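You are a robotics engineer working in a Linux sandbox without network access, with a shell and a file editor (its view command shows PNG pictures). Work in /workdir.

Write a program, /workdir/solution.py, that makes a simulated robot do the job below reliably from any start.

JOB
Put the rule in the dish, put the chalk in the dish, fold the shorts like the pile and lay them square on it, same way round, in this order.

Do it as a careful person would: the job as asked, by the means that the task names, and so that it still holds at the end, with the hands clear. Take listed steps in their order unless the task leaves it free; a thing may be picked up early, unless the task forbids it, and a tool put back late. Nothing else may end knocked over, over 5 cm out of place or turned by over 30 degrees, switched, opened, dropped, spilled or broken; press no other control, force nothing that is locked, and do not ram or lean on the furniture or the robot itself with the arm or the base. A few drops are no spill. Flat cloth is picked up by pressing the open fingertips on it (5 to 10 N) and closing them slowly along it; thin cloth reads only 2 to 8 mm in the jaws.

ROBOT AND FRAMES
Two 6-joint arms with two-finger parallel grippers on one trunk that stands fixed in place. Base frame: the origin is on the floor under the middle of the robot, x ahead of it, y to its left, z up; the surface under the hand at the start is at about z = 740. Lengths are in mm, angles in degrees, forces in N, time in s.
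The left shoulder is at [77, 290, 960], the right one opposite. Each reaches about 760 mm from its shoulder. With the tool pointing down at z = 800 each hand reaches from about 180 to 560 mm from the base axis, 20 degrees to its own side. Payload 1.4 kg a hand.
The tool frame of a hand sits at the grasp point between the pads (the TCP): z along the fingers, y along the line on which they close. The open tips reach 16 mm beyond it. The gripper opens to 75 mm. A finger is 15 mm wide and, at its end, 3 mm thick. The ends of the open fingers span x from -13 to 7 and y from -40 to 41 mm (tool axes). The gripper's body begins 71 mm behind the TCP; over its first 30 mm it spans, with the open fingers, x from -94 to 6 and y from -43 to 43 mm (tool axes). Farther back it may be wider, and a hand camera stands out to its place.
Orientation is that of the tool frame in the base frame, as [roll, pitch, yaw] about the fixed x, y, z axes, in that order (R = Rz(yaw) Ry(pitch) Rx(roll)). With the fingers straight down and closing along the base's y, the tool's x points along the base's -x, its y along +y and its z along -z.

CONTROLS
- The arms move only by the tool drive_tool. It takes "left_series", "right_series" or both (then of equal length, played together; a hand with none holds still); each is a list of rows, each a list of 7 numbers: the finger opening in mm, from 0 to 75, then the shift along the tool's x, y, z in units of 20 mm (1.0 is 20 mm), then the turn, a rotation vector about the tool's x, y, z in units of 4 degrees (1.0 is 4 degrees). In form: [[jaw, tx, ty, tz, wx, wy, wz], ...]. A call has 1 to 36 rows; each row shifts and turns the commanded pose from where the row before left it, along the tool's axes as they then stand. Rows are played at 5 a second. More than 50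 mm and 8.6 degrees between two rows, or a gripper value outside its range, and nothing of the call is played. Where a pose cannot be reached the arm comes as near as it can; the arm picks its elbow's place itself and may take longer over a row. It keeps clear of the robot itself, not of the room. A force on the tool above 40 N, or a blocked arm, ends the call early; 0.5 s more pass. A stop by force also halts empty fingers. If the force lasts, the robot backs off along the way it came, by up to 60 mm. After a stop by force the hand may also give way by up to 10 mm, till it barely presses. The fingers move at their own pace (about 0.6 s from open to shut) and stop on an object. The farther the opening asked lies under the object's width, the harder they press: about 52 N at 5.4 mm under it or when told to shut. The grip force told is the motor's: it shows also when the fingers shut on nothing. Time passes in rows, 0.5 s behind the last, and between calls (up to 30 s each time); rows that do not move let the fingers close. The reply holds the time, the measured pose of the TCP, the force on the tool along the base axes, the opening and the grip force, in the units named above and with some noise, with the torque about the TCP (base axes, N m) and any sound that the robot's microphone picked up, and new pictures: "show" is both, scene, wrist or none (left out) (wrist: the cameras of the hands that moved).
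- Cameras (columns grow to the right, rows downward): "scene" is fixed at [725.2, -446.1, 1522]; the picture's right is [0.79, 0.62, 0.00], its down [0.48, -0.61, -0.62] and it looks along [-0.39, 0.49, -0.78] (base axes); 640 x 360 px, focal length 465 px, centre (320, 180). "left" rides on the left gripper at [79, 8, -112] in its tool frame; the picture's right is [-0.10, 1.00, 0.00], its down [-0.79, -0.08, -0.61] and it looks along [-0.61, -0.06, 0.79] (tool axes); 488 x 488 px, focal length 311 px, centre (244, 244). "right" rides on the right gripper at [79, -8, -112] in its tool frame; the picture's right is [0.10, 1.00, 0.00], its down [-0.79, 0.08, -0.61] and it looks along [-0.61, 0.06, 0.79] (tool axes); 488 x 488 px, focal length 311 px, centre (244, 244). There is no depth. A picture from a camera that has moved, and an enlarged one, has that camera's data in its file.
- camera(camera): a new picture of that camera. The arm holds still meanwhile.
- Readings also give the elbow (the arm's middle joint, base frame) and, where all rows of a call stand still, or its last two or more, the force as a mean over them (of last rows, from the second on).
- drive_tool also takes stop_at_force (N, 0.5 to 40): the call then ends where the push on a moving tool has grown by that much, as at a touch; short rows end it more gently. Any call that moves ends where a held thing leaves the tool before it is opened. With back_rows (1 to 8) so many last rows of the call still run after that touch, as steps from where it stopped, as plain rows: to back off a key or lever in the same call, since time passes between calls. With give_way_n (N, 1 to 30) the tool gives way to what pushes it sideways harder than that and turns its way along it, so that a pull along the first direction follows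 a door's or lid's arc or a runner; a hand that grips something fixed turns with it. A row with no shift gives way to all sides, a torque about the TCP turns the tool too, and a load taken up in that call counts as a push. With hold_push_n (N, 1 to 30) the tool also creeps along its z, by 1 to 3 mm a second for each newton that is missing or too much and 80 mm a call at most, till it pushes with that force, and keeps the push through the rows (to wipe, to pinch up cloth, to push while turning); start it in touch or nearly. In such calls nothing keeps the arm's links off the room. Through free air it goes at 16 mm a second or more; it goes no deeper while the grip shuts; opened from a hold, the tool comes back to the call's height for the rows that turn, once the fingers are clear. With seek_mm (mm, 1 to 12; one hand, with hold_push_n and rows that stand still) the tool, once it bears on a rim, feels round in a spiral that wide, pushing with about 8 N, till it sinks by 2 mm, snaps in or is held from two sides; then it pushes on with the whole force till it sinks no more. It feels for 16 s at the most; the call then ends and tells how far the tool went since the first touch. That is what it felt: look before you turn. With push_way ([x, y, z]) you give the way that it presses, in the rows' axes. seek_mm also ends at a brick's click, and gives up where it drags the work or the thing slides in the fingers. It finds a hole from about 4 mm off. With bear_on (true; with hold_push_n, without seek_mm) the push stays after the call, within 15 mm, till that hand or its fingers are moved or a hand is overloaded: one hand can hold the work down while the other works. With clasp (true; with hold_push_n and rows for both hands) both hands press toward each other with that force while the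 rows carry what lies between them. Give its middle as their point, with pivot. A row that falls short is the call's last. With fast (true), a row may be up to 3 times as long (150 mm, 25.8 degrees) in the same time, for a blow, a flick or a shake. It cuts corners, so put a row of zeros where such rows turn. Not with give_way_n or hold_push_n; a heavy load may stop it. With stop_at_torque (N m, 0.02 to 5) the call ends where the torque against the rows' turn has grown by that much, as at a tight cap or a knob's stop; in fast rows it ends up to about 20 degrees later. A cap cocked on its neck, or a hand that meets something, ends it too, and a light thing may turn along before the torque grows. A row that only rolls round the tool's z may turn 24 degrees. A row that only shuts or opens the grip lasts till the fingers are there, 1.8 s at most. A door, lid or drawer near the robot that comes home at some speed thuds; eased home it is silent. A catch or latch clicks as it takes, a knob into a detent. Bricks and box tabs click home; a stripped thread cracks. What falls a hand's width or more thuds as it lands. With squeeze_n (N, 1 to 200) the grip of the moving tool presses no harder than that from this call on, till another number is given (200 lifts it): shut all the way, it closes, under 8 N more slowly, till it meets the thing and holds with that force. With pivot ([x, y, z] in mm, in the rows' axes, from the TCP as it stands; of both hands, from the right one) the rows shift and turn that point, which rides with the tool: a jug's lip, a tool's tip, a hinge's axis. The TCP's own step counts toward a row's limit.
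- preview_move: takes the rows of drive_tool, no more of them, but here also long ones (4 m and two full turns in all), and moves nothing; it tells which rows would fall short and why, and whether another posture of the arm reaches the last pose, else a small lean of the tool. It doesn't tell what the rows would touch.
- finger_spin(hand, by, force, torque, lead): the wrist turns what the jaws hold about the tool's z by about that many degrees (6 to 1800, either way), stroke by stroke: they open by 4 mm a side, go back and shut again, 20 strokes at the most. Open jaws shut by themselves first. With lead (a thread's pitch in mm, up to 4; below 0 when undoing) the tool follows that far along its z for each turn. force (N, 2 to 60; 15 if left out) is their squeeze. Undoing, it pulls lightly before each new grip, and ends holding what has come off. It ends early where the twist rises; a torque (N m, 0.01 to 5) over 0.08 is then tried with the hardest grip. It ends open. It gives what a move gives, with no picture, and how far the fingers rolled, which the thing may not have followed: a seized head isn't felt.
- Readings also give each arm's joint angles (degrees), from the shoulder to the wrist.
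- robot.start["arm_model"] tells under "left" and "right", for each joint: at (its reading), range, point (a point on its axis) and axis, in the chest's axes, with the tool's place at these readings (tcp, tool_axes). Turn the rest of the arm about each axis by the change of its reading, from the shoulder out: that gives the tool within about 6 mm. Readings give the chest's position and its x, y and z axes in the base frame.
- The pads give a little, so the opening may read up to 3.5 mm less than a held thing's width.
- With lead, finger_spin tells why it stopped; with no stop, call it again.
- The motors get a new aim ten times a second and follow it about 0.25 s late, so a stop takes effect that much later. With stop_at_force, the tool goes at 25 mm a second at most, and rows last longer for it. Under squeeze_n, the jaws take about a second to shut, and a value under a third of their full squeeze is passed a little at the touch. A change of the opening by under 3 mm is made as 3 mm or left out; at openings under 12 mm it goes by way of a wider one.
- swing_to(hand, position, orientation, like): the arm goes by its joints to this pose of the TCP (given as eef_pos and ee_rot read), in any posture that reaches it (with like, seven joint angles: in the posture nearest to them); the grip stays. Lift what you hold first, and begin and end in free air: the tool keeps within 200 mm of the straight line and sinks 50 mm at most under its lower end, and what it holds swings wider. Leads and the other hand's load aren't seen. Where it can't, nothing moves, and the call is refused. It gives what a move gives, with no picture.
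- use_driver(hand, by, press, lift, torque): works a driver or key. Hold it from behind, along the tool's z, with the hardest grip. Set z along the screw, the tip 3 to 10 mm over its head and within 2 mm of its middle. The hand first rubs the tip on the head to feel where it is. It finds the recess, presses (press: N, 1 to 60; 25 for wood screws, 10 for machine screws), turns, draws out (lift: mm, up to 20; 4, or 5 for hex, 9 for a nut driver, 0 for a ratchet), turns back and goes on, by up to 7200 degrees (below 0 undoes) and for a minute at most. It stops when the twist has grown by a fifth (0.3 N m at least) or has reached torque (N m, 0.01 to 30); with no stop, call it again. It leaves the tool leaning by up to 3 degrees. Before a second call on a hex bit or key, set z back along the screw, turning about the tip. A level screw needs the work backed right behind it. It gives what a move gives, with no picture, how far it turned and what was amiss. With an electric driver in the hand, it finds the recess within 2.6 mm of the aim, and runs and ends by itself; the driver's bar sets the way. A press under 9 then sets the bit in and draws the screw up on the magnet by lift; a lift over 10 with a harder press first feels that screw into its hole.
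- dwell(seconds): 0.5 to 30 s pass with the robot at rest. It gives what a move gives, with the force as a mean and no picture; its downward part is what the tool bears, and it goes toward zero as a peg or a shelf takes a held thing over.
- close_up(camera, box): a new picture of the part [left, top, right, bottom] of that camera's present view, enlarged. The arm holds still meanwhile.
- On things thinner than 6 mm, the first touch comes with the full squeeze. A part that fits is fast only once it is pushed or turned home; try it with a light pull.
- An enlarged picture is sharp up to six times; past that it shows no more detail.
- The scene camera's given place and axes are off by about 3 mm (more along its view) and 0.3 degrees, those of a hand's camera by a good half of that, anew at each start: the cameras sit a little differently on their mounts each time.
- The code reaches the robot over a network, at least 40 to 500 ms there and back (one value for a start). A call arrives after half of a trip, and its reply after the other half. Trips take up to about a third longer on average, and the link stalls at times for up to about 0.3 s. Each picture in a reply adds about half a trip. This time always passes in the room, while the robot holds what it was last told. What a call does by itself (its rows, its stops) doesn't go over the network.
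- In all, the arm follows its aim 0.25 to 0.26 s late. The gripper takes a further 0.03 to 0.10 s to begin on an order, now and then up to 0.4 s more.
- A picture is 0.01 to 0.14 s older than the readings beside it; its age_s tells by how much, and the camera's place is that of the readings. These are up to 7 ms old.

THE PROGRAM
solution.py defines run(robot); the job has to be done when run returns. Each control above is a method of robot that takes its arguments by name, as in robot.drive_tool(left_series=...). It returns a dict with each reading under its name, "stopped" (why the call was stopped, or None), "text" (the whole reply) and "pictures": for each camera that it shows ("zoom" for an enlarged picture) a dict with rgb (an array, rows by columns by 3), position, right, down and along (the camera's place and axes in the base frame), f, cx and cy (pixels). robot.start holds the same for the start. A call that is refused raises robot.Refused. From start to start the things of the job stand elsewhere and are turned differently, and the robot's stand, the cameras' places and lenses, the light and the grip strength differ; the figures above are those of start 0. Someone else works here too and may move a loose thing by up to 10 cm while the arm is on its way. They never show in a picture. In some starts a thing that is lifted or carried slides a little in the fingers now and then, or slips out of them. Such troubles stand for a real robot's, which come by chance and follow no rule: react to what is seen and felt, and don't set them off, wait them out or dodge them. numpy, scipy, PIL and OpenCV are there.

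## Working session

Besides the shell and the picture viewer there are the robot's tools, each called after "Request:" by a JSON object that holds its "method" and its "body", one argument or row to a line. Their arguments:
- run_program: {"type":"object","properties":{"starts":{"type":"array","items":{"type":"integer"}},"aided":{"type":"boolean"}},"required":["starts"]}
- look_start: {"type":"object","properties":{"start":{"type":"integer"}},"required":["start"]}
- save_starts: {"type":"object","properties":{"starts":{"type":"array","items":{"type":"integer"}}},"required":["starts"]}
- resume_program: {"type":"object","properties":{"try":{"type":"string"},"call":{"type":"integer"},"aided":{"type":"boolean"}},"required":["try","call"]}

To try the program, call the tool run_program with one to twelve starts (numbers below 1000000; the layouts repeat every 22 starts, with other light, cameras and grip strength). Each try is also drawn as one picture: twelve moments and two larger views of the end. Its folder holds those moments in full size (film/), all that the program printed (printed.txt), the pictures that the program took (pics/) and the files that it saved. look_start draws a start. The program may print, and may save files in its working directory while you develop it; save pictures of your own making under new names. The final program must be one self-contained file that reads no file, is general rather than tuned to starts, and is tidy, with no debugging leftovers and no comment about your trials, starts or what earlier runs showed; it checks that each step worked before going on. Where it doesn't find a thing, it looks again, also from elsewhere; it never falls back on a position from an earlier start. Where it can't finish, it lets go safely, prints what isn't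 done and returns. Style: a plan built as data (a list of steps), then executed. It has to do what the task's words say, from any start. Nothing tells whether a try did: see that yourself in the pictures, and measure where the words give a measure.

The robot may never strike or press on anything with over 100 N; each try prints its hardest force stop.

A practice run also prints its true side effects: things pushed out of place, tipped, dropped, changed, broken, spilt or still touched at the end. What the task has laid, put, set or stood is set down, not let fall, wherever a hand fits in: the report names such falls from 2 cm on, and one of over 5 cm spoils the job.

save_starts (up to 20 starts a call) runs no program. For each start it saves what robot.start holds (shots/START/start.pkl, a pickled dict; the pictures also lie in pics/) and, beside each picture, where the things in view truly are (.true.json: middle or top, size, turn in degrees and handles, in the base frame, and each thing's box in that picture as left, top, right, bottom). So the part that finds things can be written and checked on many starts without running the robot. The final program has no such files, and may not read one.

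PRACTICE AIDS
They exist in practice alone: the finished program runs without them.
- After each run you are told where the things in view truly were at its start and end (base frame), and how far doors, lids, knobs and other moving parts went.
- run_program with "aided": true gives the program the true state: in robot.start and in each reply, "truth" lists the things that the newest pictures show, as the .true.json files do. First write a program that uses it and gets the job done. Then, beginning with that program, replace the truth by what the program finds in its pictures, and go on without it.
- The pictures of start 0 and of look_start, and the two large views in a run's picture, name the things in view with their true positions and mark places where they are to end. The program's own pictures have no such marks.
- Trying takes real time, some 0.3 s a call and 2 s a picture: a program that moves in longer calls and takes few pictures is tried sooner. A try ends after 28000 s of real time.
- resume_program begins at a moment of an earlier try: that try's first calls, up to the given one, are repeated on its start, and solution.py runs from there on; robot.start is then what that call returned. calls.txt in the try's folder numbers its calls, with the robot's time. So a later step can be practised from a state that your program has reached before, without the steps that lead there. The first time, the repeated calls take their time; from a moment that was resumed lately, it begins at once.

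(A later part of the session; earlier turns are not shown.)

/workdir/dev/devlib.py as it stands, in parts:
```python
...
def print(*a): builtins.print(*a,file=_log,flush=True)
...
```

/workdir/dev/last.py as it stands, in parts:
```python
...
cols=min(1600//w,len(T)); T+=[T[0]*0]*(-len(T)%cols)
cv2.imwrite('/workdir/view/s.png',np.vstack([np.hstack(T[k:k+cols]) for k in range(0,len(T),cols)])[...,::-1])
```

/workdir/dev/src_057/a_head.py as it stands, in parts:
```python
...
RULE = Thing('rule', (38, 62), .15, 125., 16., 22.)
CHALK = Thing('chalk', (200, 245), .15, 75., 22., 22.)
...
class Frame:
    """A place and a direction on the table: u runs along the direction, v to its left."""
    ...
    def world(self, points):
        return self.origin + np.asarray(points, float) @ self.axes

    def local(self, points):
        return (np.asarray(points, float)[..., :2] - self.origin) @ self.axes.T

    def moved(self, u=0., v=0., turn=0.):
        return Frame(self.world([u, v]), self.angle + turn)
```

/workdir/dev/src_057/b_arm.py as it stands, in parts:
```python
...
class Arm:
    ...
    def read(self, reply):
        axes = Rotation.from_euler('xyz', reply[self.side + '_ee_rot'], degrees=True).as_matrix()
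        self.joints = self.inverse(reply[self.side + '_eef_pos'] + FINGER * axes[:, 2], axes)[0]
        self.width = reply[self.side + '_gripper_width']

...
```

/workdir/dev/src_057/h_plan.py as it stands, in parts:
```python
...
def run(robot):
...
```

```bash
cd /workdir && cat > dev/judge.py <<'E'
exec(open('/workdir/dev/off.py').read())
# start: dish(x,y,yaw) rule(x,y,yaw) chalk(x,y,yaw) own corners + neck (xy), pile (x,y,yaw)
D=eval(open(sys.argv[1]).read())
for s,(dish,rule,chalk,own,pile) in D.items():
    f=Frame(pile[:2],pile[2]+90).moved(139,158.5); O=f.local(np.array(own,float)); d=Frame(dish[:2],dish[2]+90); m=[]
    for t,p in ((RULE,rule),(CHALK,chalk)):
        c=d.local(Frame(p[:2],p[2]).world(np.array([[1,1],[1,-1],[-1,1],[-1,-1]])*[t.length/2,t.width/2])); m.append(int((np.array([85,60])-np.abs(c)).min()))
    print(s,'dish margins',m,'| own',O.round().astype(int).tolist(),'| out: waist %.0f spine(neck) %.0f hem %.0f'%(O[:,0].max(),O[4,1],-317-O[:,1].min()))
E
cat > dev/j058.txt <<'E'
{308:((311,161,-105),(300,140,164),(321,185,-17),[[437,-916],[456,-930],[523,-811],[517,-803],[510,-616]],(391,-780,-86)),
309:((302,200,-68),(310,178,22),(299,227,-157),[[506,-868],[519,-903],[599,-779],[579,-794],[595,-602]],(454,-746,-94)),
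310:((293,205,-95),(287,183,-5),(298,229,-4),[[553,-855],[567,-887],[621,-763],[608,-772],[598,-582]],(474,-754,-83)),
311:((281,158,-112),(273,136,157),(293,183,159),[[475,-917],[491,-953],[559,-841],[546,-855],[551,-661]],(414,-811,-84)),
312:((315,178,-119),(304,159,150),(332,195,-30),[[475,-925],[485,-955],[567,-834],[557,-830],[565,-640]],(429,-788,-95)),
313:((287,146,-92),(284,125,-2),(289,172,178),[[570,-933],[587,-959],[632,-853],[625,-858],[615,-665]],(495,-812,-82)),
314:((286,237,-90),(284,215,-179),(295,261,180),[[492,-862],[500,-893],[578,-772],[564,-777],[580,-585]],(446,-730,-95)),
315:((242,111,-93),(253,88,-3),(275,136,-2),[[516,-963],[532,-973],[607,-853],[593,-884],[600,-689]],(457,-823,-87)),
316:((354,227,-69),(360,205,21),(345,246,21),[[506,-868],[526,-906],[593,-784],[582,-769],[579,-587]],(456,-749,-89)),
317:((298,225,-97),(294,204,173),(304,247,173),[[548,-874],[574,-888],[641,-759],[637,-761],[616,-571]],(497,-740,-84)),
318:((304,177,-68),(309,159,22),(295,201,22),[[580,-908],[595,-943],[667,-823],[659,-810],[651,-627]],(522,-780,-82)),
319:((268,128,-81),(277,109,8),(271,155,-171),[[439,-946],[453,-978],[522,-849],[515,-852],[502,-660]],(382,-818,-83))}
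E
python3 dev/judge.py dev/j058.txt; ls runs/058_start308 runs/058_start308/film; ls runs/058_start308/pics | tail -14
```

```text
308 dish margins [17, 21] | own [[-103, -297], [-85, -313], [-9, -199], [-15, -190], [-9, -3]] | out: waist -9 spine(neck) -3 hem -4
309 dish margins [21, 22] | own [[-79, -277], [-63, -311], [8, -181], [-11, -198], [-8, -5]] | out: waist 8 spine(neck) -5 hem -6
310 dish margins [18, 24] | own [[-73, -268], [-63, -302], [6, -185], [-8, -193], [5, -3]] | out: waist 6 spine(neck) -3 hem -15
311 dish margins [21, 20] | own [[-89, -270], [-77, -308], [2, -203], [-12, -216], [13, -24]] | out: waist 13 spine(neck) -24 hem -9
312 dish margins [21, 25] | own [[-81, -291], [-69, -320], [2, -192], [-8, -189], [-16, 1]] | out: waist 2 spine(neck) 1 hem 3
313 dish margins [20, 22] | own [[-82, -289], [-68, -317], [-9, -218], [-17, -222], [0, -30]] | out: waist 0 spine(neck) -30 hem -0
314 dish margins [20, 25] | own [[-82, -286], [-71, -316], [-4, -189], [-17, -195], [-18, -2]] | out: waist -4 spine(neck) -2 hem -1
315 dish margins [10, 15] | own [[-87, -301], [-72, -312], [9, -196], [-6, -227], [11, -32]] | out: waist 11 spine(neck) -32 hem -5
316 dish margins [20, 28] | own [[-91, -278], [-72, -317], [-3, -196], [-13, -181], [-13, 1]] | out: waist -3 spine(neck) 1 hem -0
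317 dish margins [21, 26] | own [[-102, -297], [-78, -314], [2, -192], [-2, -194], [-3, -3]] | out: waist 2 spine(neck) -3 hem -3
318 dish margins [20, 23] | own [[-99, -293], [-89, -330], [-1, -221], [-8, -207], [10, -25]] | out: waist 10 spine(neck) -25 hem 13
319 dish margins [16, 22] | own [[-98, -292], [-88, -326], [-4, -206], [-11, -208], [-1, -16]] | out: waist -1 spine(neck) -16 hem 9
runs/058_start308:
calls.txt
film
film.png
pics
printed.txt
solution.py

runs/058_start308/film:
00_0s.png
01_23s.png
02_66s.png
03_93s.png
04_122s.png
05_158s.png
06_224s.png
07_279s.png
08_333s.png
09_389s.png
10_411s.png
11_458s.png
259_scene.json
259_scene.png
262_left.json
262_left.png
263_scene.json
263_scene.png
273_right.json
273_right.png
276_right.json
276_right.png
278_right.json
278_right.png
281_left.json
281_left.png
```

View /workdir/runs/058_start315/film.png

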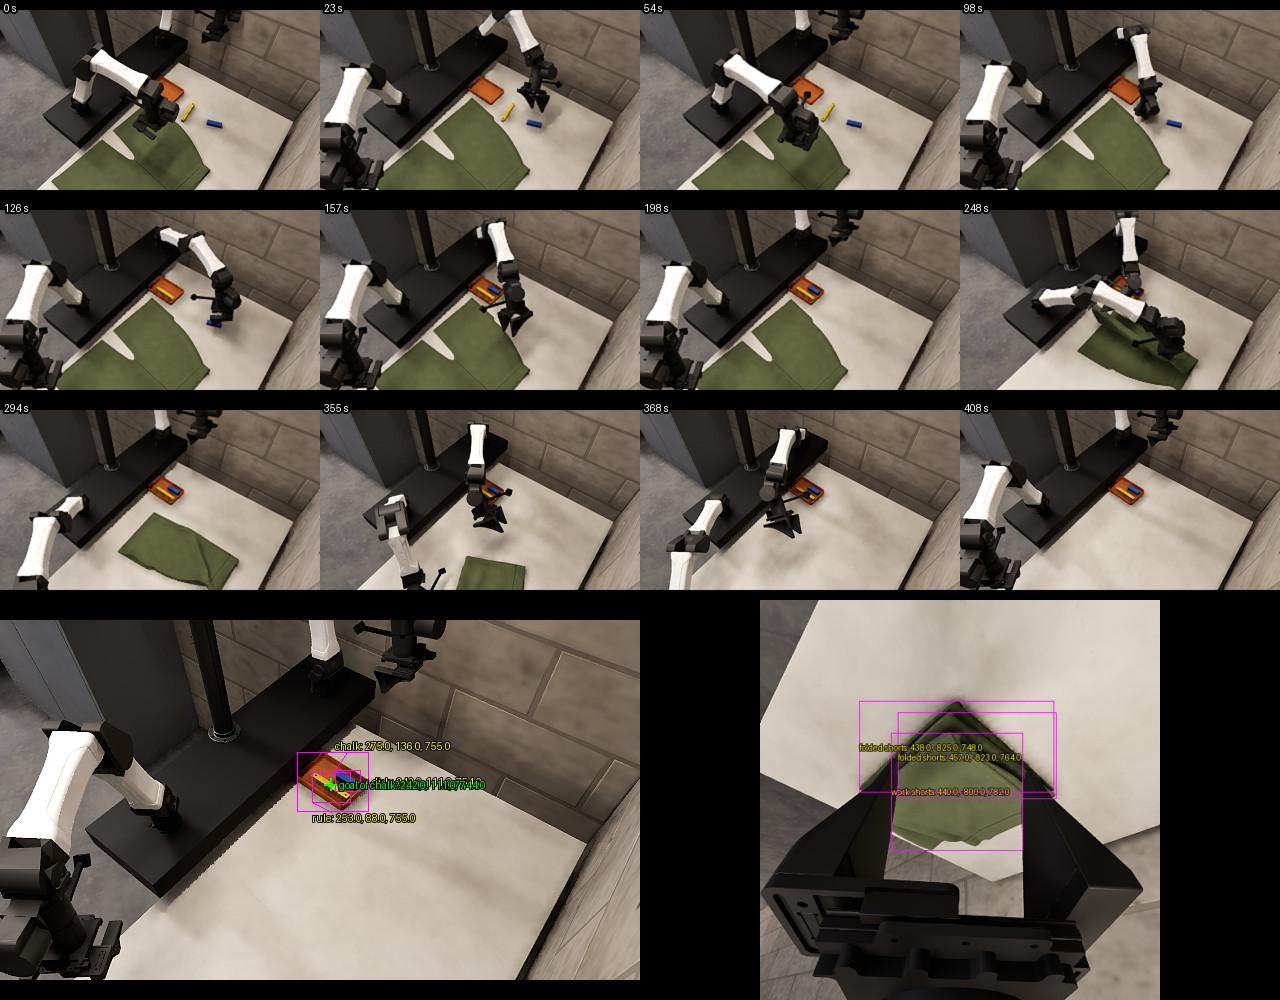

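```bash
cd /workdir && cat > dev/ends.py <<'E'
# python3 dev/ends.py width which(-1,-2,-3) run...
import sys,glob,numpy as np,cv2
T=[]; w=int(sys.argv[1]); K=[int(k) for k in sys.argv[2].split(',')]
for d in sum([sorted(glob.glob('/workdir/runs/'+(r.replace(':','_start') if ':' in r else r+'_start*'))) for r in sys.argv[3:]],[]):
  for k in K:
    im=cv2.imread(sorted(glob.glob(d+'/pics/*_right.png'))[k]); im=cv2.resize(im,(w,w),interpolation=cv2.INTER_AREA)
    cv2.putText(im,d.split('/')[-1].replace('_start',':'),(3,14),0,.5,(0,255,255),1); T.append(im)
cols=min(1600//w,len(T)); T+=[T[0]*0]*(-len(T)%cols)
cv2.imwrite('/workdir/view/s.png',np.vstack([np.hstack(T[k:k+cols]) for k in range(0,len(T),cols)]))
E
python3 dev/ends.py 400 -1 058
```

```text
(no output)
```

View /workdir/view/s.png

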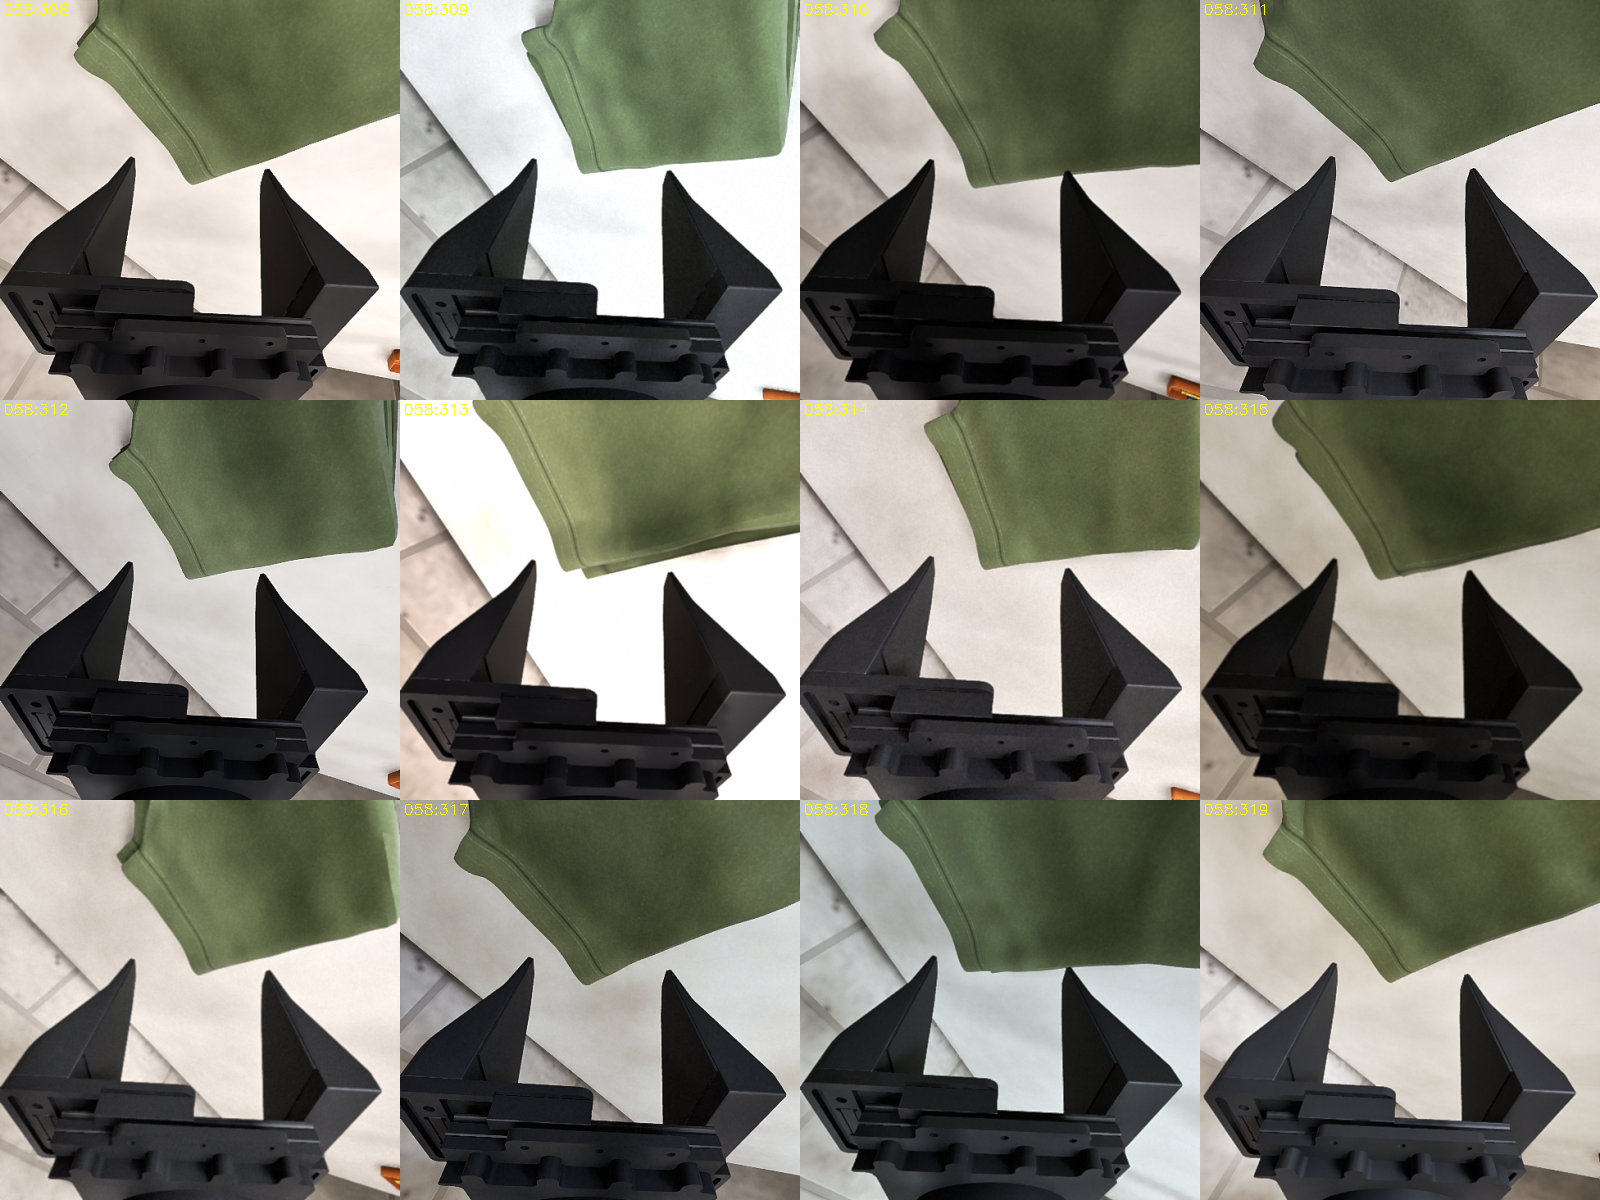

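```bash
cd /workdir && cat dev/t57.py; python3 dev/t57.py 057:205 057:209 057:217 057:206| cut -c1-230
```

```text
exec(open('/workdir/dev/off.py').read())
import re
for d in sys.argv[1:]:
    d='/workdir/runs/'+d.replace(':','_start'); txt=open(d+'/my.txt').read(); L=pickle.load(open(d+'/log.pkl','rb'))
    a=int(re.search(r'checkpoint locate_folded call (\d+)',txt)[1]); b=int(re.search(r'checkpoint lay_on_pile call (\d+)',txt)[1])
    f=np.array(re.search(r'LAID.* pile F\((.*?)\)',txt)[1].split(),float); f=Frame(f[:2],f[2]); print(d[-12:],f.origin,f.angle)
    tows={int(m[0])+1:m[1:] for m in re.findall(r'tow (\d+) grip .* to go (\d+) angle (\S+) end (\S+)',txt)}
    last=None
    for i in range(a,b):
        n,kw,r=L[i]
        if 'right_series' not in kw: continue
        t=[x for x in r.get('truth',[]) if x['name']=='work shorts']
        if not t: continue
        P=f.local(np.array(t[0]['own_corners']+[t[0]['neck']])); tip,aim=r['true_tips']['right']; g=f.local(tip)
        pull=heading(g-last) if last is not None else 0; last=g
        diag=heading(g-P[4])
        print(i,'tip',g.round().astype(int),int(tip[2]-740),'lag',(f.local(aim)-g).round().astype(int),'R',int(norm(tip[:2]-[77,-290])),'neck',P[4].round().astype(int),'len %d diag %.1f waist %.1f pull %.0f sway %.0f'%(norm(g-P[4]),diag+136,heading(P[4]-P[2])-90,pull+136,pull-diag-8.5),'hem',P[1].round().astype(int),'plan',tows.get(i) and round(float(tows[i][1])-f.angle,1))
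057_start205 [ 587.5 -657.4] 3.0
206 tip [-94 324] 24 lag [-4  3] R 402 neck [131 592] len 349 diag 6.1 waist 6.0 pull 136 sway 121 hem [ 89 272] plan 3.5
210 tip [-69 257] 24 lag [-5  3] R 443 neck [ 94 565] len 348 diag 18.1 waist 18.1 pull 66 sway 40 hem [120 243] plan 15.6
214 tip [-43 194] 24 lag [-6  6] R 489 neck [ 68 524] len 348 diag 27.3 waist 27.3 pull 68 sway 32 hem [147 210] plan 25.6
218 tip [-24 135] 43 lag [-7  6] R 533 neck [ 51 469] len 342 diag 33.3 waist 33.6 pull 64 sway 22 hem [160 163] plan 32.6
222 tip [-17  67] 73 lag [-4  5] R 575 neck [ 44 392] len 330 diag 35.3 waist 35.5 pull 52 sway 8 hem [159  86] plan 35.1
226 tip [-29   4] 81 lag [ 0 -5] R 603 neck [ 50 321] len 326 diag 32.0 waist 31.8 pull 35 sway -5 hem [146   9] plan 33.1
230 tip [-52 -56] 84 lag [-1 -4] R 627 neck [ 64 250] len 327 diag 25.3 waist 25.6 pull 25 sway -9 hem [118 -73] plan 27.6
234 tip [ -92 -100] 80 lag [-2 -7] R 634 neck [ 83 189] len 338 diag 14.9 waist 13.6 pull 4 sway -19 hem [  84 -129] plan 16.8
238 tip [-142 -137] 82 lag [-4 -1] R 634 neck [ 81 119] len 339 diag 5.0 waist 1.5 pull -8 sway -21 hem [  28 -191] plan 4.0
242 tip [-196 -169] 69 lag [-4 -6] R 635 neck [58 60] len 342 diag -1.9 waist -4.8 pull -13 sway -20 hem [ -22 -242] plan -2.6
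243 tip [-219 -204] 62 lag [-8 -4] R 656 neck [34 31] len 344 diag -1.2 waist -2.4 pull 13 sway 5 hem [ -43 -274] plan -2.4
244 tip [-248 -243] 52 lag [-7 -5] R 681 neck [ 17 -14] len 349 diag -3.2 waist -3.3 pull 9 sway 4 hem [ -74 -316] plan -1.9
245 tip [-249 -243] 48 lag [-6 -5] R 680 neck [ 17 -14] len 350 diag -3.4 waist -3.3 pull 304 sway 299 hem [ -75 -317] plan None
246 tip [-251 -248] 58 lag [-4  0] R 684 neck [ 12 -21] len 347 diag -3.3 waist -3.3 pull 22 sway 17 hem [ -80 -324] plan None
247 tip [-255 -254] 65 lag [-1  6] R 688 neck [ 12 -20] len 354 diag -2.9 waist -3.3 pull 14 sway 8 hem [ -80 -324] plan None
248 tip [-297 -226] 162 lag [ 2 10] R 648 neck [ 12 -20] len 371 diag -10.4 waist -3.3 pull 282 sway 284 hem [ -80 -324] plan None
249 tip [-313   67] 237 lag [-1  7] R 371 neck [ 12 -20] len 337 diag 301.0 waist -3.3 pull 229 sway -80 hem [ -80 -324] plan None
057_start209 [ 500.6 -643.7] 7.0
198 tip [ -4 324] 18 lag [-4  2] R 381 neck [261 540] len 342 diag -4.8 waist -2.0 pull 136 sway 132 hem [168 253] plan -4.2
202 tip [-25 260] 21 lag [-6  3] R 380 neck [219 499] len 341 diag 0.4 waist 3.3 pull 28 sway 19 hem [154 206] plan 0.9
206 tip [-32 196] 22 lag [-7  7] R 402 neck [182 461] len 340 diag 7.1 waist 10.0 pull 40 sway 24 hem [151 159] plan 7.0
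210 tip [-29 138] 40 lag [-6  5] R 437 neck [148 423] len 335 diag 14.1 waist 17.4 pull 49 sway 26 hem [154 120] plan 13.8
214 tip [-25  69] 69 lag [-6  6] R 485 neck [107 363] len 322 diag 21.8 waist 25.1 pull 50 sway 19 hem [150  60] plan 21.0
218 tip [-28  -4] 85 lag [-3  5] R 535 neck [ 72 294] len 314 diag 27.5 waist 30.8 pull 43 sway 7 hem [141  -6] plan 26.2
222 tip [-51 -69] 85 lag [-3  3] R 573 neck [ 65 229] len 319 diag 24.7 waist 28.0 pull 26 sway -7 hem [117 -75] plan 25.2
226 tip [ -91 -107] 81 lag [-5 -7] R 584 neck [ 79 175] len 329 diag 14.9 waist 16.6 pull 0 sway -23 hem [  87 -120] plan 16.5
230 tip [-142 -141] 81 lag [-5  1] R 592 neck [ 75 110] len 331 diag 5.1 waist 5.2 pull -11 sway -24 hem [  27 -182] plan 4.2
234 tip [-193 -169] 71 lag [-8 -6] R 600 neck [54 59] len 335 diag -1.4 waist -2.4 pull -15 sway -22 hem [ -15 -229] plan -2.2
235 tip [-218 -194] 60 lag [-10  -9] R 618 neck [37 31] len 340 diag -2.4 waist -2.3 pull 2 sway -4 hem [ -36 -254] plan -2.8
236 tip [-239 -236] 47 lag [-17  -9] R 653 neck [14 -2] len 344 diag -1.3 waist 1.0 pull 18 sway 11 hem [ -55 -290] plan -1.6
237 tip [-239 -236] 47 lag [-17  -9] R 653 neck [14 -2] len 344 diag -1.3 waist 1.0 pull 29 sway 22 hem [ -55 -290] plan None
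238 tip [-255 -248] 58 lag [-1  4] R 662 neck [  2 -24] len 341 diag -2.8 waist 0.3 pull -5 sway -11 hem [ -75 -310] plan None
239 tip [-260 -252] 60 lag [4 8] R 665 neck [  2 -24] len 347 diag -2.8 waist 0.3 pull -5 sway -10 hem [ -75 -309] plan None
240 tip [-286 -221] 170 lag [ 6 12] R 630 neck [  2 -24] len 348 diag -9.5 waist 0.3 pull 266 sway 267 hem [ -75 -309] plan None
241 tip [-226   62] 237 lag [3 9] R 372 neck [  2 -24] len 243 diag 295.3 waist 0.3 pull 214 sway -90 hem [ -75 -309] plan None
057_start217 [ 525.4 -639.7] 2.0
192 tip [-40 287] 23 lag [-4  1] R 403 neck [160 559] len 338 diag 9.6 waist 9.3 pull 136 sway 118 hem [133 254] plan 7.5
196 tip [-32 222] 27 lag [-8  4] R 429 neck [126 521] len 337 diag 18.2 waist 18.3 pull 54 sway 27 hem [144 214] plan 16.0
200 tip [-20 163] 34 lag [-8  4] R 462 neck [100 478] len 338 diag 25.1 waist 25.0 pull 57 sway 23 hem [155 176] plan 23.2
204 tip [-12  92] 64 lag [-7  4] R 504 neck [ 75 408] len 328 diag 30.7 waist 30.7 pull 53 sway 14 hem [156 109] plan 28.9
208 tip [-14  30] 86 lag [-3  4] R 539 neck [ 57 338] len 316 diag 33.0 waist 32.9 pull 44 sway 2 hem [145  40] plan 30.5
212 tip [-31 -25] 86 lag [ 0 -5] R 562 neck [ 50 281] len 317 diag 31.1 waist 31.2 pull 29 sway -11 hem [129 -20] plan 29.5
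216 tip [-59 -72] 82 lag [ -1 -10] R 577 neck [ 53 233] len 324 diag 25.9 waist 26.6 pull 15 sway -19 hem [105 -71] plan 25.6
220 tip [-100 -121] 89 lag [-4 -4] R 590 neck [ 60 163] len 325 diag 16.5 waist 15.9 pull 6 sway -19 hem [  64 -139] plan 14.6
224 tip [-148 -155] 77 lag [-4 -7] R 594 neck [ 57 105] len 330 diag 7.7 waist 4.8 pull -9 sway -25 hem [  25 -191] plan 6.2
228 tip [-196 -189] 64 lag [-6 -8] R 603 neck [37 53] len 336 diag 2.1 waist 0.3 pull -9 sway -19 hem [ -21 -239] plan 0.9
229 tip [-219 -208] 57 lag [-6 -8] R 613 neck [25 27] len 338 diag -0.0 waist 0.3 pull -4 sway -12 hem [ -45 -262] plan -1.1
230 tip [-242 -243] 58 lag [-10  -2] R 638 neck [  0 -10] len 336 diag -0.2 waist 1.3 pull 12 sway 4 hem [ -70 -301] plan -1.9
231 tip [-243 -243] 57 lag [-9 -2] R 638 neck [  0 -10] len 336 diag -0.3 waist 1.3 pull 312 sway 304 hem [ -71 -301] plan None
232 tip [-248 -245] 57 lag [-4  0] R 638 neck [ -1 -15] len 337 diag -1.1 waist 0.3 pull -23 sway -30 hem [ -76 -305] plan None
233 tip [-251 -249] 59 lag [-1  4] R 641 neck [ -1 -15] len 342 diag -1.0 waist 0.3 pull 5 sway -3 hem [ -76 -305] plan None
234 tip [-286 -225] 172 lag [3 6] R 609 neck [ -1 -15] len 353 diag -7.6 waist 0.3 pull 282 sway 281 hem [ -76 -305] plan None
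235 tip [-251   44] 233 lag [-3  5] R 370 neck [ -1 -15] len 257 diag 302.7 waist 0.3 pull 219 sway -92 hem [ -76 -305] plan None
057_start206 [ 593.2 -588.1] 1.0
190 tip [-94 205] 24 lag [-5  2] R 429 neck [ 83 497] len 341 diag 14.7 waist 15.0 pull 136 sway 113 hem [ 92 175] plan 8.4
194 tip [-61 154] 40 lag [-6  2] R 475 neck [ 48 474] len 338 diag 27.2 waist 27.4 pull 78 sway 43 hem [124 160] plan 21.0
198 tip [-31  90] 65 lag [-4  2] R 526 neck [ 11 418] len 330 diag 38.7 waist 39.6 pull 71 sway 24 hem [143 117] plan 33.4
202 tip [-22  29] 89 lag [-4  2] R 562 neck [ -6 356] len 327 diag 43.3 waist 44.2 pull 55 sway 3 hem [139  53] plan 38.0
206 tip [-31 -28] 87 lag [ 0 -7] R 585 neck [ -3 299] len 328 diag 41.2 waist 41.9 pull 37 sway -13 hem [134  -7] plan 37.7
210 tip [-51 -82] 83 lag [ 0 -9] R 602 neck [  9 244] len 331 diag 35.5 waist 36.5 pull 25 sway -19 hem [117 -75] plan 33.4
214 tip [ -78 -132] 84 lag [-3 -5] R 616 neck [ 23 189] len 336 diag 28.5 waist 28.5 pull 18 sway -19 hem [  95 -133] plan 24.7
218 tip [-117 -170] 70 lag [ -5 -10] R 618 neck [ 32 138] len 341 diag 20.1 waist 19.0 pull 0 sway -28 hem [  62 -184] plan 17.0
222 tip [-169 -203] 56 lag [-3 -8] R 614 neck [20 83] len 343 diag 12.5 waist 11.6 pull -11 sway -32 hem [  12 -236] plan 8.6
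223 tip [-204 -229] 52 lag [-5 -5] R 617 neck [ 7 44] len 344 diag 8.4 waist 9.1 pull -7 sway -24 hem [ -21 -272] plan 3.4
224 tip [-242 -255] 53 lag [-5 -9] R 622 neck [-11  13] len 353 diag 5.2 waist 5.4 pull -10 sway -24 hem [ -62 -310] plan -1.0
225 tip [-242 -255] 53 lag [-5 -9] R 622 neck [-11  13] len 353 diag 5.2 waist 5.4 pull 19 sway 5 hem [ -62 -310] plan None
226 tip [-245 -264] 58 lag [-2  0] R 629 neck [-18   7] len 353 diag 6.1 waist 6.3 pull 29 sway 14 hem [ -65 -317] plan None
227 tip [-247 -264] 56 lag [0 1] R 629 neck [-18   7] len 355 diag 5.9 waist 6.6 pull -28 sway -42 hem [ -65 -318] plan None
228 tip [-295 -254] 158 lag [0 8] R 600 neck [-18   7] len 380 diag -0.6 waist 6.6 pull 303 sway 295 hem [ -65 -318] plan None
229 tip [-320  -12] 235 lag [-4  5] R 371 neck [-18   7] len 302 diag -40.4 waist 6.6 pull 232 sway 264 hem [ -65 -318] plan None
```

```bash
cd /workdir && python3 dev/score.py 055 056 057 | cut -c1-200; cat dev/devlib.py
```

```text
055:34  out waist  -8 crease   3 spine  20 hem -19 | size  -5   1 ang  6.1 margin  -5 | under  29 top 805 neck [-33  14] | S1 [5, 8, -9, -10] S2hem [-76, -303] | [-10.2 -5. ] 0.1 275 pile F(607.2 -709
055:40  out waist   0 crease  -4 spine   0 hem -21 | size  -4 -21 ang  2.7 margin   4 | under  36 top 808 neck [-12  -3] | S1 [12, 29, -14, 27] S2hem [-55, -296] | [-1.1 -2.5] -0.5 275 pile F(646.3 -4
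055:45  out waist   5 crease  -3 spine  12 hem -11 | size   2   1 ang  5.3 margin   3 | under  19 top 801 neck [-11   4] | S1 [17, 1, -15, -14] S2hem [-69, -296] | [-1.6 0.5] 0.1 277 pile F(603.7 -596
055:47  out waist   2 crease   8 spine -16 hem   2 | size  10 -14 ang -1.9 margin   7 | under  18 top 809 neck [  2 -30] | S1 [20, -5, -14, -16] S2hem [-81, -297] | [-3.3 -0.2] -0.7 275 pile F(535.7 -
055:48  out waist   1 crease   7 spine  12 hem -16 | size   8  -4 ang  5.7 margin   3 | under  20 top 801 neck [-21  -1] | S1 [20, -15, -20, -19] S2hem [-86, -287] | [ 0.7 -2.5] -0.4 271 pile F(581.3 
055:50  out waist  -1 crease -10 spine   1 hem   7 | size -11   8 ang  2.9 margin   8 | under  72 top 812 neck [-11   1] | S1 [2, 65, -6, 23] S2hem [-75, -322] | [ 2.1 -2.2] -0.6 274 pile F(598.3 -584
055:52  out waist  -4 crease   0 spine   1 hem   1 | size  -4   2 ang  3.1 margin  14 | under  42 top 811 neck [-15   0] | S1 [23, 19, -12, 18] S2hem [-82, -315] | [-1.5 -4.3] -0.2 275 pile F(593.2 -5
055:54  out waist  -4 crease   2 spine  -1 hem  -2 | size  -2  -3 ang  2.1 margin  13 | under  22 top 811 neck [-14  -3] | S1 [20, 5, -5, 5] S2hem [-82, -314] | [0.2 1.6] -0.4 276 pile F(637.6 -603.7 
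055:56  out waist  -5 crease   2 spine  24 hem -25 | size  -3  -1 ang  7.2 margin  -9 | under  41 top 810 neck [-29  20] | S1 [9, 37, -6, -3] S2hem [-78, -311] | [-4. -1.9] 0.2 277 pile F(606.2 -710.2
055:57  out waist   8 crease   2 spine  -1 hem  -2 | size  10  -3 ang  2.2 margin   7 | under  28 top 807 neck [ 0 -1] | S1 [19, 13, -14, 16] S2hem [-89, -313] | [-5.  0.7] 0.3 271 pile F(613.7 -573.0
055:61  out waist   6 crease  -2 spine  -6 hem  -6 | size   4 -12 ang  0.4 margin   9 | under  12 top 800 neck [  3 -14] | S1 [10, 2, -8, -6] S2hem [-64, -284] | [ 5.1 -3.5] -0.8 277 pile F(500.1 -653
055:62  out waist   1 crease -13 spine  -3 hem  -3 | size -12  -6 ang -0.1 margin  12 | under  32 top 807 neck [-2 -8] | S1 [15, 24, -11, 18] S2hem [-68, -306] | [0.2 0.4] -0.2 277 pile F(646.3 -457.6
056:7   out waist   8 crease  -3 spine   2 hem   3 | size   5   5 ang  3.5 margin   7 | under  20 top 809 neck [-5  2] | S1 [13, -1, -4, 11] S2hem [-67, -311] | [4.7 2.7] 0.1 276 pile F(587.5 -657.4 3
056:9   out waist   3 crease   1 spine  -1 hem  -7 | size   4  -8 ang  2.3 margin  12 | under  18 top 813 neck [-6 -5] | S1 [15, 0, -6, 1] S2hem [-82, -310] | [-1.9 -3.9] -0.3 274 pile F(618.7 -567.8 
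056:12  out waist  -2 crease   5 spine  19 hem -21 | size   3  -2 ang  6.2 margin  -4 | under  25 top 804 neck [-22  11] | S1 [19, -7, -14, -14] S2hem [-80, -289] | [-0.9 0.3] -0.2 269 pile F(603.3 -7
056:17  out waist  -7 crease   9 spine   6 hem -11 | size   2  -5 ang  2.2 margin   6 | under  16 top 802 neck [-14   1] | S1 [16, 0, -6, -4] S2hem [-72, -304] | [-6. -4.2] -0.8 273 pile F(501.1 -653.
056:43  out waist   6 crease  -2 spine  -3 hem   8 | size   4   5 ang -2.1 margin   7 | under  37 top 807 neck [  6 -15] | S1 [11, 20, -8, 18] S2hem [-80, -317] | [9.2 2. ] -0.1 277 pile F(584.7 -617.
056:48  out waist  -2 crease  -2 spine  22 hem -21 | size  -4   1 ang  6.5 margin  -7 | under  18 top 809 neck [-26  17] | S1 [12, 2, -15, -11] S2hem [-77, -303] | [ 0.7 -2.1] -0.4 272 pile F(581.3 -6
056:50  out waist   3 crease  -4 spine  -1 hem  -7 | size  -1  -8 ang -0.4 margin  12 | under  28 top 810 neck [ 0 -9] | S1 [17, 24, -7, 13] S2hem [-76, -308] | [ 1.5 -2.6] -0.5 274 pile F(598.3 -584.
056:55  out waist   0 crease  -1 spine -21 hem   9 | size  -1 -12 ang -0.0 margin   4 | under  34 top 803 neck [  0 -21] | S1 [9, 20, -2, 27] S2hem [-76, -308] | [-0.2 -2.7] 0.0 279 pile F(501.6 -643.
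056:56  out waist  -4 crease   6 spine  24 hem -19 | size   2   5 ang  6.4 margin  -9 | under  22 top 799 neck [-26  17] | S1 [19, -9, -11, -16] S2hem [-72, -300] | [-5.2 -0.7] 0.3 275 pile F(606.2 -7
056:58  out waist  -6 crease   6 spine  13 hem -25 | size   0 -12 ang  4.0 margin   0 | under  18 top 800 neck [-20   8] | S1 [16, -4, -7, -8] S2hem [-78, -299] | [7.9 9.1] -0.1 274 pile F(600.3 -678.
056:60  out waist  -1 crease   3 spine   3 hem -15 | size   2 -12 ang  2.6 margin  10 | under  18 top 806 neck [-16  -3] | S1 [9, 13, -17, 6] S2hem [-73, -301] | [ 1.4 -0.1] 0.3 275 pile F(610.8 -628.
056:63  out waist   0 crease   1 spine -13 hem   6 | size   1  -7 ang -0.4 margin   9 | under  36 top 801 neck [  0 -13] | S1 [9, 13, -4, 19] S2hem [-77, -315] | [ 6.7 -2.9] -0.9 277 pile F(525.4 -639
057:199 out waist  -3 crease   1 spine  -4 hem   8 | size  -2   4 ang  3.0 margin   7 | under  40 top 804 neck [-17  -6] | S1 [16, 29, -9, 24] S2hem [-91, -319] | [-2.3 -2.6] 0.1 277 pile F(603.7 -597
057:202 out waist   4 crease  -2 spine  -6 hem  -4 | size   2 -10 ang  1.1 margin  11 | under  23 top 804 neck [-1 -6] | S1 [2, 16, -10, 11] S2hem [-74, -311] | [ 1.2 -1.6] -0.1 277 pile F(581.3 -642.
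057:203 out waist   2 crease   5 spine  10 hem  10 | size   7  20 ang -3.1 margin   5 | under  43 top 820 neck [  1 -16] | S1 [15, 24, -19, -9] S2hem [-84, -314] | [ 7.7 -4.7] -0.7 274 pile F(610.6 -6
057:205 out waist  12 crease   6 spine  -6 hem   7 | size  18   1 ang -3.0 margin   3 | under  31 top 804 neck [ 12 -20] | S1 [9, 6, -4, 11] S2hem [-75, -314] | [-0.5 -1.6] -0.2 278 pile F(587.5 -657.
057:206 out waist   4 crease   2 spine  13 hem   1 | size   6  14 ang  5.6 margin   2 | under  43 top 804 neck [-18   7] | S1 [12, 23, -17, 25] S2hem [-74, -311] | [ 1.8 -0.2] 0.1 277 pile F(593.2 -58
057:209 out waist   3 crease   5 spine -15 hem  -8 | size   8 -23 ang -0.4 margin   2 | under  21 top 810 neck [  1 -24] | S1 [16, 1, -11, -21] S2hem [-83, -289] | [ 4.1 -2.5] 0.2 280 pile F(500.6 -64
057:210 out waist  -2 crease  -3 spine -15 hem  10 | size  -5  -5 ang  1.1 margin   5 | under  23 top 812 neck [ -7 -15] | S1 [10, 5, -5, 14] S2hem [-68, -314] | [-6.4 0.6] 0.3 274 pile F(606.2 -710.2
057:211 out waist   6 crease -14 spine   0 hem   6 | size  -8   6 ang  4.4 margin   9 | under  43 top 808 neck [-11  -1] | S1 [8, 24, -17, 18] S2hem [-84, -316] | [-4.6 -3.5] 0.2 275 pile F(613.7 -573
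057:212 out waist   5 crease  -3 spine  -1 hem   1 | size   2   0 ang  3.4 margin  10 | under  20 top 803 neck [-8 -1] | S1 [8, 5, -7, 8] S2hem [-68, -312] | [12.9 7. ] 0.3 278 pile F(600.3 -678.2 -5.
057:216 out waist   0 crease   4 spine  -9 hem   0 | size   4  -9 ang  0.7 margin  11 | under  27 top 806 neck [ -5 -10] | S1 [16, 9, -10, 6] S2hem [-76, -310] | [ 1. -1.1] -0.5 276 pile F(646.3 -457.
057:217 out waist   0 crease   4 spine  -6 hem -12 | size   4 -18 ang  0.1 margin   7 | under  15 top 803 neck [ -1 -15] | S1 [17, -7, -7, -12] S2hem [-77, -296] | [ 7.1 -0.2] -0.5 275 pile F(525.4 -6
057:218 out waist   4 crease  -4 spine   1 hem  -6 | size   0  -5 ang  2.0 margin  11 | under  18 top 802 neck [-8 -8] | S1 [16, 1, -16, -13] S2hem [-69, -293] | [-5.3 -0.7] -0.8 275 pile F(542.4 -634
mean [ 0.9  0.3  1.5 -5.1  1.3 -3.5  2.3  5.4] sd [ 4.5  5.3 11.4 10.7  5.9  9.   2.8  6. ]
import pickle, time, builtins, os, traceback, copy
_log=open('my.txt','a')
def print(*a): builtins.print(*a,file=_log,flush=True)
np.set_printoptions(precision=1,suppress=True,linewidth=200)
class Log:
    def __init__(self, robot, base=0):
        self.robot = robot; self.start = robot.start; self.Refused = robot.Refused; self.base = base
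        self.calls = [('start', {}, robot.start)]; self.last = robot.start; self.truth = {}; self.note(robot.start)
    def note(self, r):
        for t in r.get('truth', []): self.truth[t['name'] if t['name'] != 'folded shorts' else 'pile%d' % (t['centre'][2] > 756)] = t
    def __getattr__(self, name):
        f = getattr(self.robot, name)
        def call(**kw):
            t = time.time()
            r = f(**kw)
            r['real'] = time.time() - t
            self.calls.append((name, kw, r)); self.note(r)
            if 'left_eef_pos' in r: self.last = r
            if r.get('stopped') or 'out of reach' in r.get('text',''): print('  ! call', self.n(), r.get('stopped'), [l for l in r['text'].split('\n') if 'reach' in l])
            return r
        return call
    def n(self): return self.base + len(self.calls) - 1
    def save(self):
        pickle.dump(self.calls, open('log.pkl', 'wb'))
def variant(tag):
    for i in range(100):
        try:
            os.close(os.open(f'/tmp/variant_{tag}_{i}', os.O_CREAT | os.O_EXCL)); return i
        except FileExistsError: pass
def start_no():
    return int(os.getcwd().split('start')[-1].split('_')[0])
Frame.__repr__ = lambda f: 'F(%.1f %.1f %.1f)' % (*f.origin, f.angle)
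def _dump(o):
    if isinstance(o, dict): return ('dict', [(_dump(k), _dump(v)) for k, v in o.items()])
    if isinstance(o, list): return ('list', [_dump(v) for v in o])
    if isinstance(o, Thing): return ('thing', o.name)
    if isinstance(o, Pile): return ('pile', [_dump(v) for v in o])
    if isinstance(o, Grip): return ('grip', [_dump(v) for v in o])
    if isinstance(o, (Frame, Shorts, Arm, FixedCamera, Hands, Job)): return ('obj', type(o).__name__, _dump({k: v for k, v in vars(o).items() if k not in ('robot', 'sights')}))
    return ('raw', o)
def _load(d):
    if d[0] == 'dict': return {_load(k): _load(v) for k, v in d[1]}
    if d[0] == 'list': return [_load(v) for v in d[1]]
    if d[0] == 'thing': return dict(rule=RULE, chalk=CHALK, dish=DISH)[d[1]]
    if d[0] == 'pile': return Pile(*[_load(v) for v in d[1]][:3])
    if d[0] == 'grip': return Grip(*[_load(v) for v in d[1]])
    if d[0] == 'obj':
        o = object.__new__(globals()[d[1]]); vars(o).update(_load(d[2])); return o
    return d[1]
def checkpoint(job, tag):
    h = job.hands; h.grip('left', h.jaws['left'], 1); r = h.robot
    pickle.dump((r.n(), _dump(job), r.truth), open('state_%d.pkl' % round(r.last['clock'] * 10), 'wb'))
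    print('== checkpoint', tag, 'call', r.n(), 'clock', r.last['clock'], 'real', round(time.time() - _t0))
_t0 = time.time()
def make_job(robot):
    if robot.start['clock'] < .05: return Job(Log(robot))
    import glob
    c = robot.start['clock']
    files = [f for f in glob.glob('/workdir/runs/*_start%d/state_*.pkl' % start_no()) if abs(int(f.split('_')[-1][:-4]) / 10 - c) < .16]
    f = sorted(files)[-1]; n, d, truth = pickle.load(open(f, 'rb')); job = _load(d)
    job.hands.robot = Log(robot, n); job.hands.robot.truth = {**truth, **job.hands.robot.truth}
    for a in job.hands.arms.values(): a.read(robot.start)
    print('resumed from', f); return job
def run(robot):
    job = make_job(robot)
    try: body(job)
    except Exception: print(traceback.format_exc()[-900:])
    finally: job.hands.robot.save()
def true_frame(job, name):
    t = job.hands.robot.truth.get(name)
    return t and Frame(t['centre'][:2], wrap(t['yaw'] + 90 * (t['size'][0] < t['size'][1]), 180))
def snap(job, centre=(450, -250, 780), half=330):
    robot = job.hands.robot
    if not hasattr(snap, 'p'): snap.p = robot.camera(camera='scene')['pictures']['scene']
    p = snap.p; d = np.array(centre) - p['position']; z = d @ p['along']
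    u, v, h = p['cx'] + p['f'] * (d @ p['right']) / z, p['cy'] + p['f'] * (d @ p['down']) / z, half * p['f'] / z
    h = min(h, 179); w = h * 16 / 9; u = np.clip(u, w, 640 - w); v = np.clip(v, h, 360 - h)
    return robot.close_up(camera='scene', box=[int(u - w), int(v - h), int(u + w), int(v + h)])
def truths(job):
    T = job.hands.robot.truth
    for k in ('work shorts', 'pile1'):
        t = T.get(k)
        if t: print('   T', k, {a: (np.round(b).astype(int).tolist() if a != 'yaw' else b) for a, b in t.items() if a in ('centre', 'size', 'yaw', 'own_corners', 'corners', 'neck', 'top_z')})
_look = Hands.look
def look(self, *cameras):
    sights = _look(self, *cameras)
    for s, c, call in zip(sights, cameras, self.robot.calls[-len(cameras):]): call[2]['pictures'][c].update(true_place=s.place, true_axes=s.axes)
    return sights
Hands.look = look
_play = Hands.play
def play(self, rows, **options):
    r = _play(self, rows, **options); self.robot.calls[-1][2]['true_tips'] = {s: (self.pose(s), self.aimed(s)) and (self.pose(s).tip, self.aimed(s).tip) for s in SIDES}; return r
Hands.play = play
_track = track; _job = [None]
def track(sights, frame, *a, **k):
    r = _track(sights, frame, *a, **k); robot = _job[0].hands.robot; t = robot.truth.get('work shorts')
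    print('   track', robot.n(), frame, '->', r[0], 'sd', r[1], 'z %.1f' % r[2], 'truth', t and r[0].local(np.array(t['own_corners'] + [t['neck']])).round().astype(int).tolist()); return r
_make_job = make_job
def make_job(robot):
    _job[0] = _make_job(robot); return _job[0]
def report1(job):
    c = np.array(job.hands.robot.truth['work shorts']['own_corners']); f = job.frame
    print('S1 result hem', f.local(c[0]) - f.local(c[1]), 'waist', f.local(c[3]) - f.local(c[2]), 'z', c[:, 2], 'top', job.hands.robot.truth['work shorts']['top_z'])
def report3(job):
    T = job.hands.robot.truth; t, p = T['work shorts'], T['pile1']; f = Frame(p['centre'][:2], p['yaw'] + 90).moved(139, 158.5)
    print('RESULT pile est', f.local(job.pile.frame.origin), round(job.pile.frame.angle - f.angle, 1), 'corners', f.local(np.array(t['corners'])).round().tolist(), 'own', f.local(np.array(t['own_corners'] + [t['neck']])).round().tolist(), 'top', t['top_z'])
```

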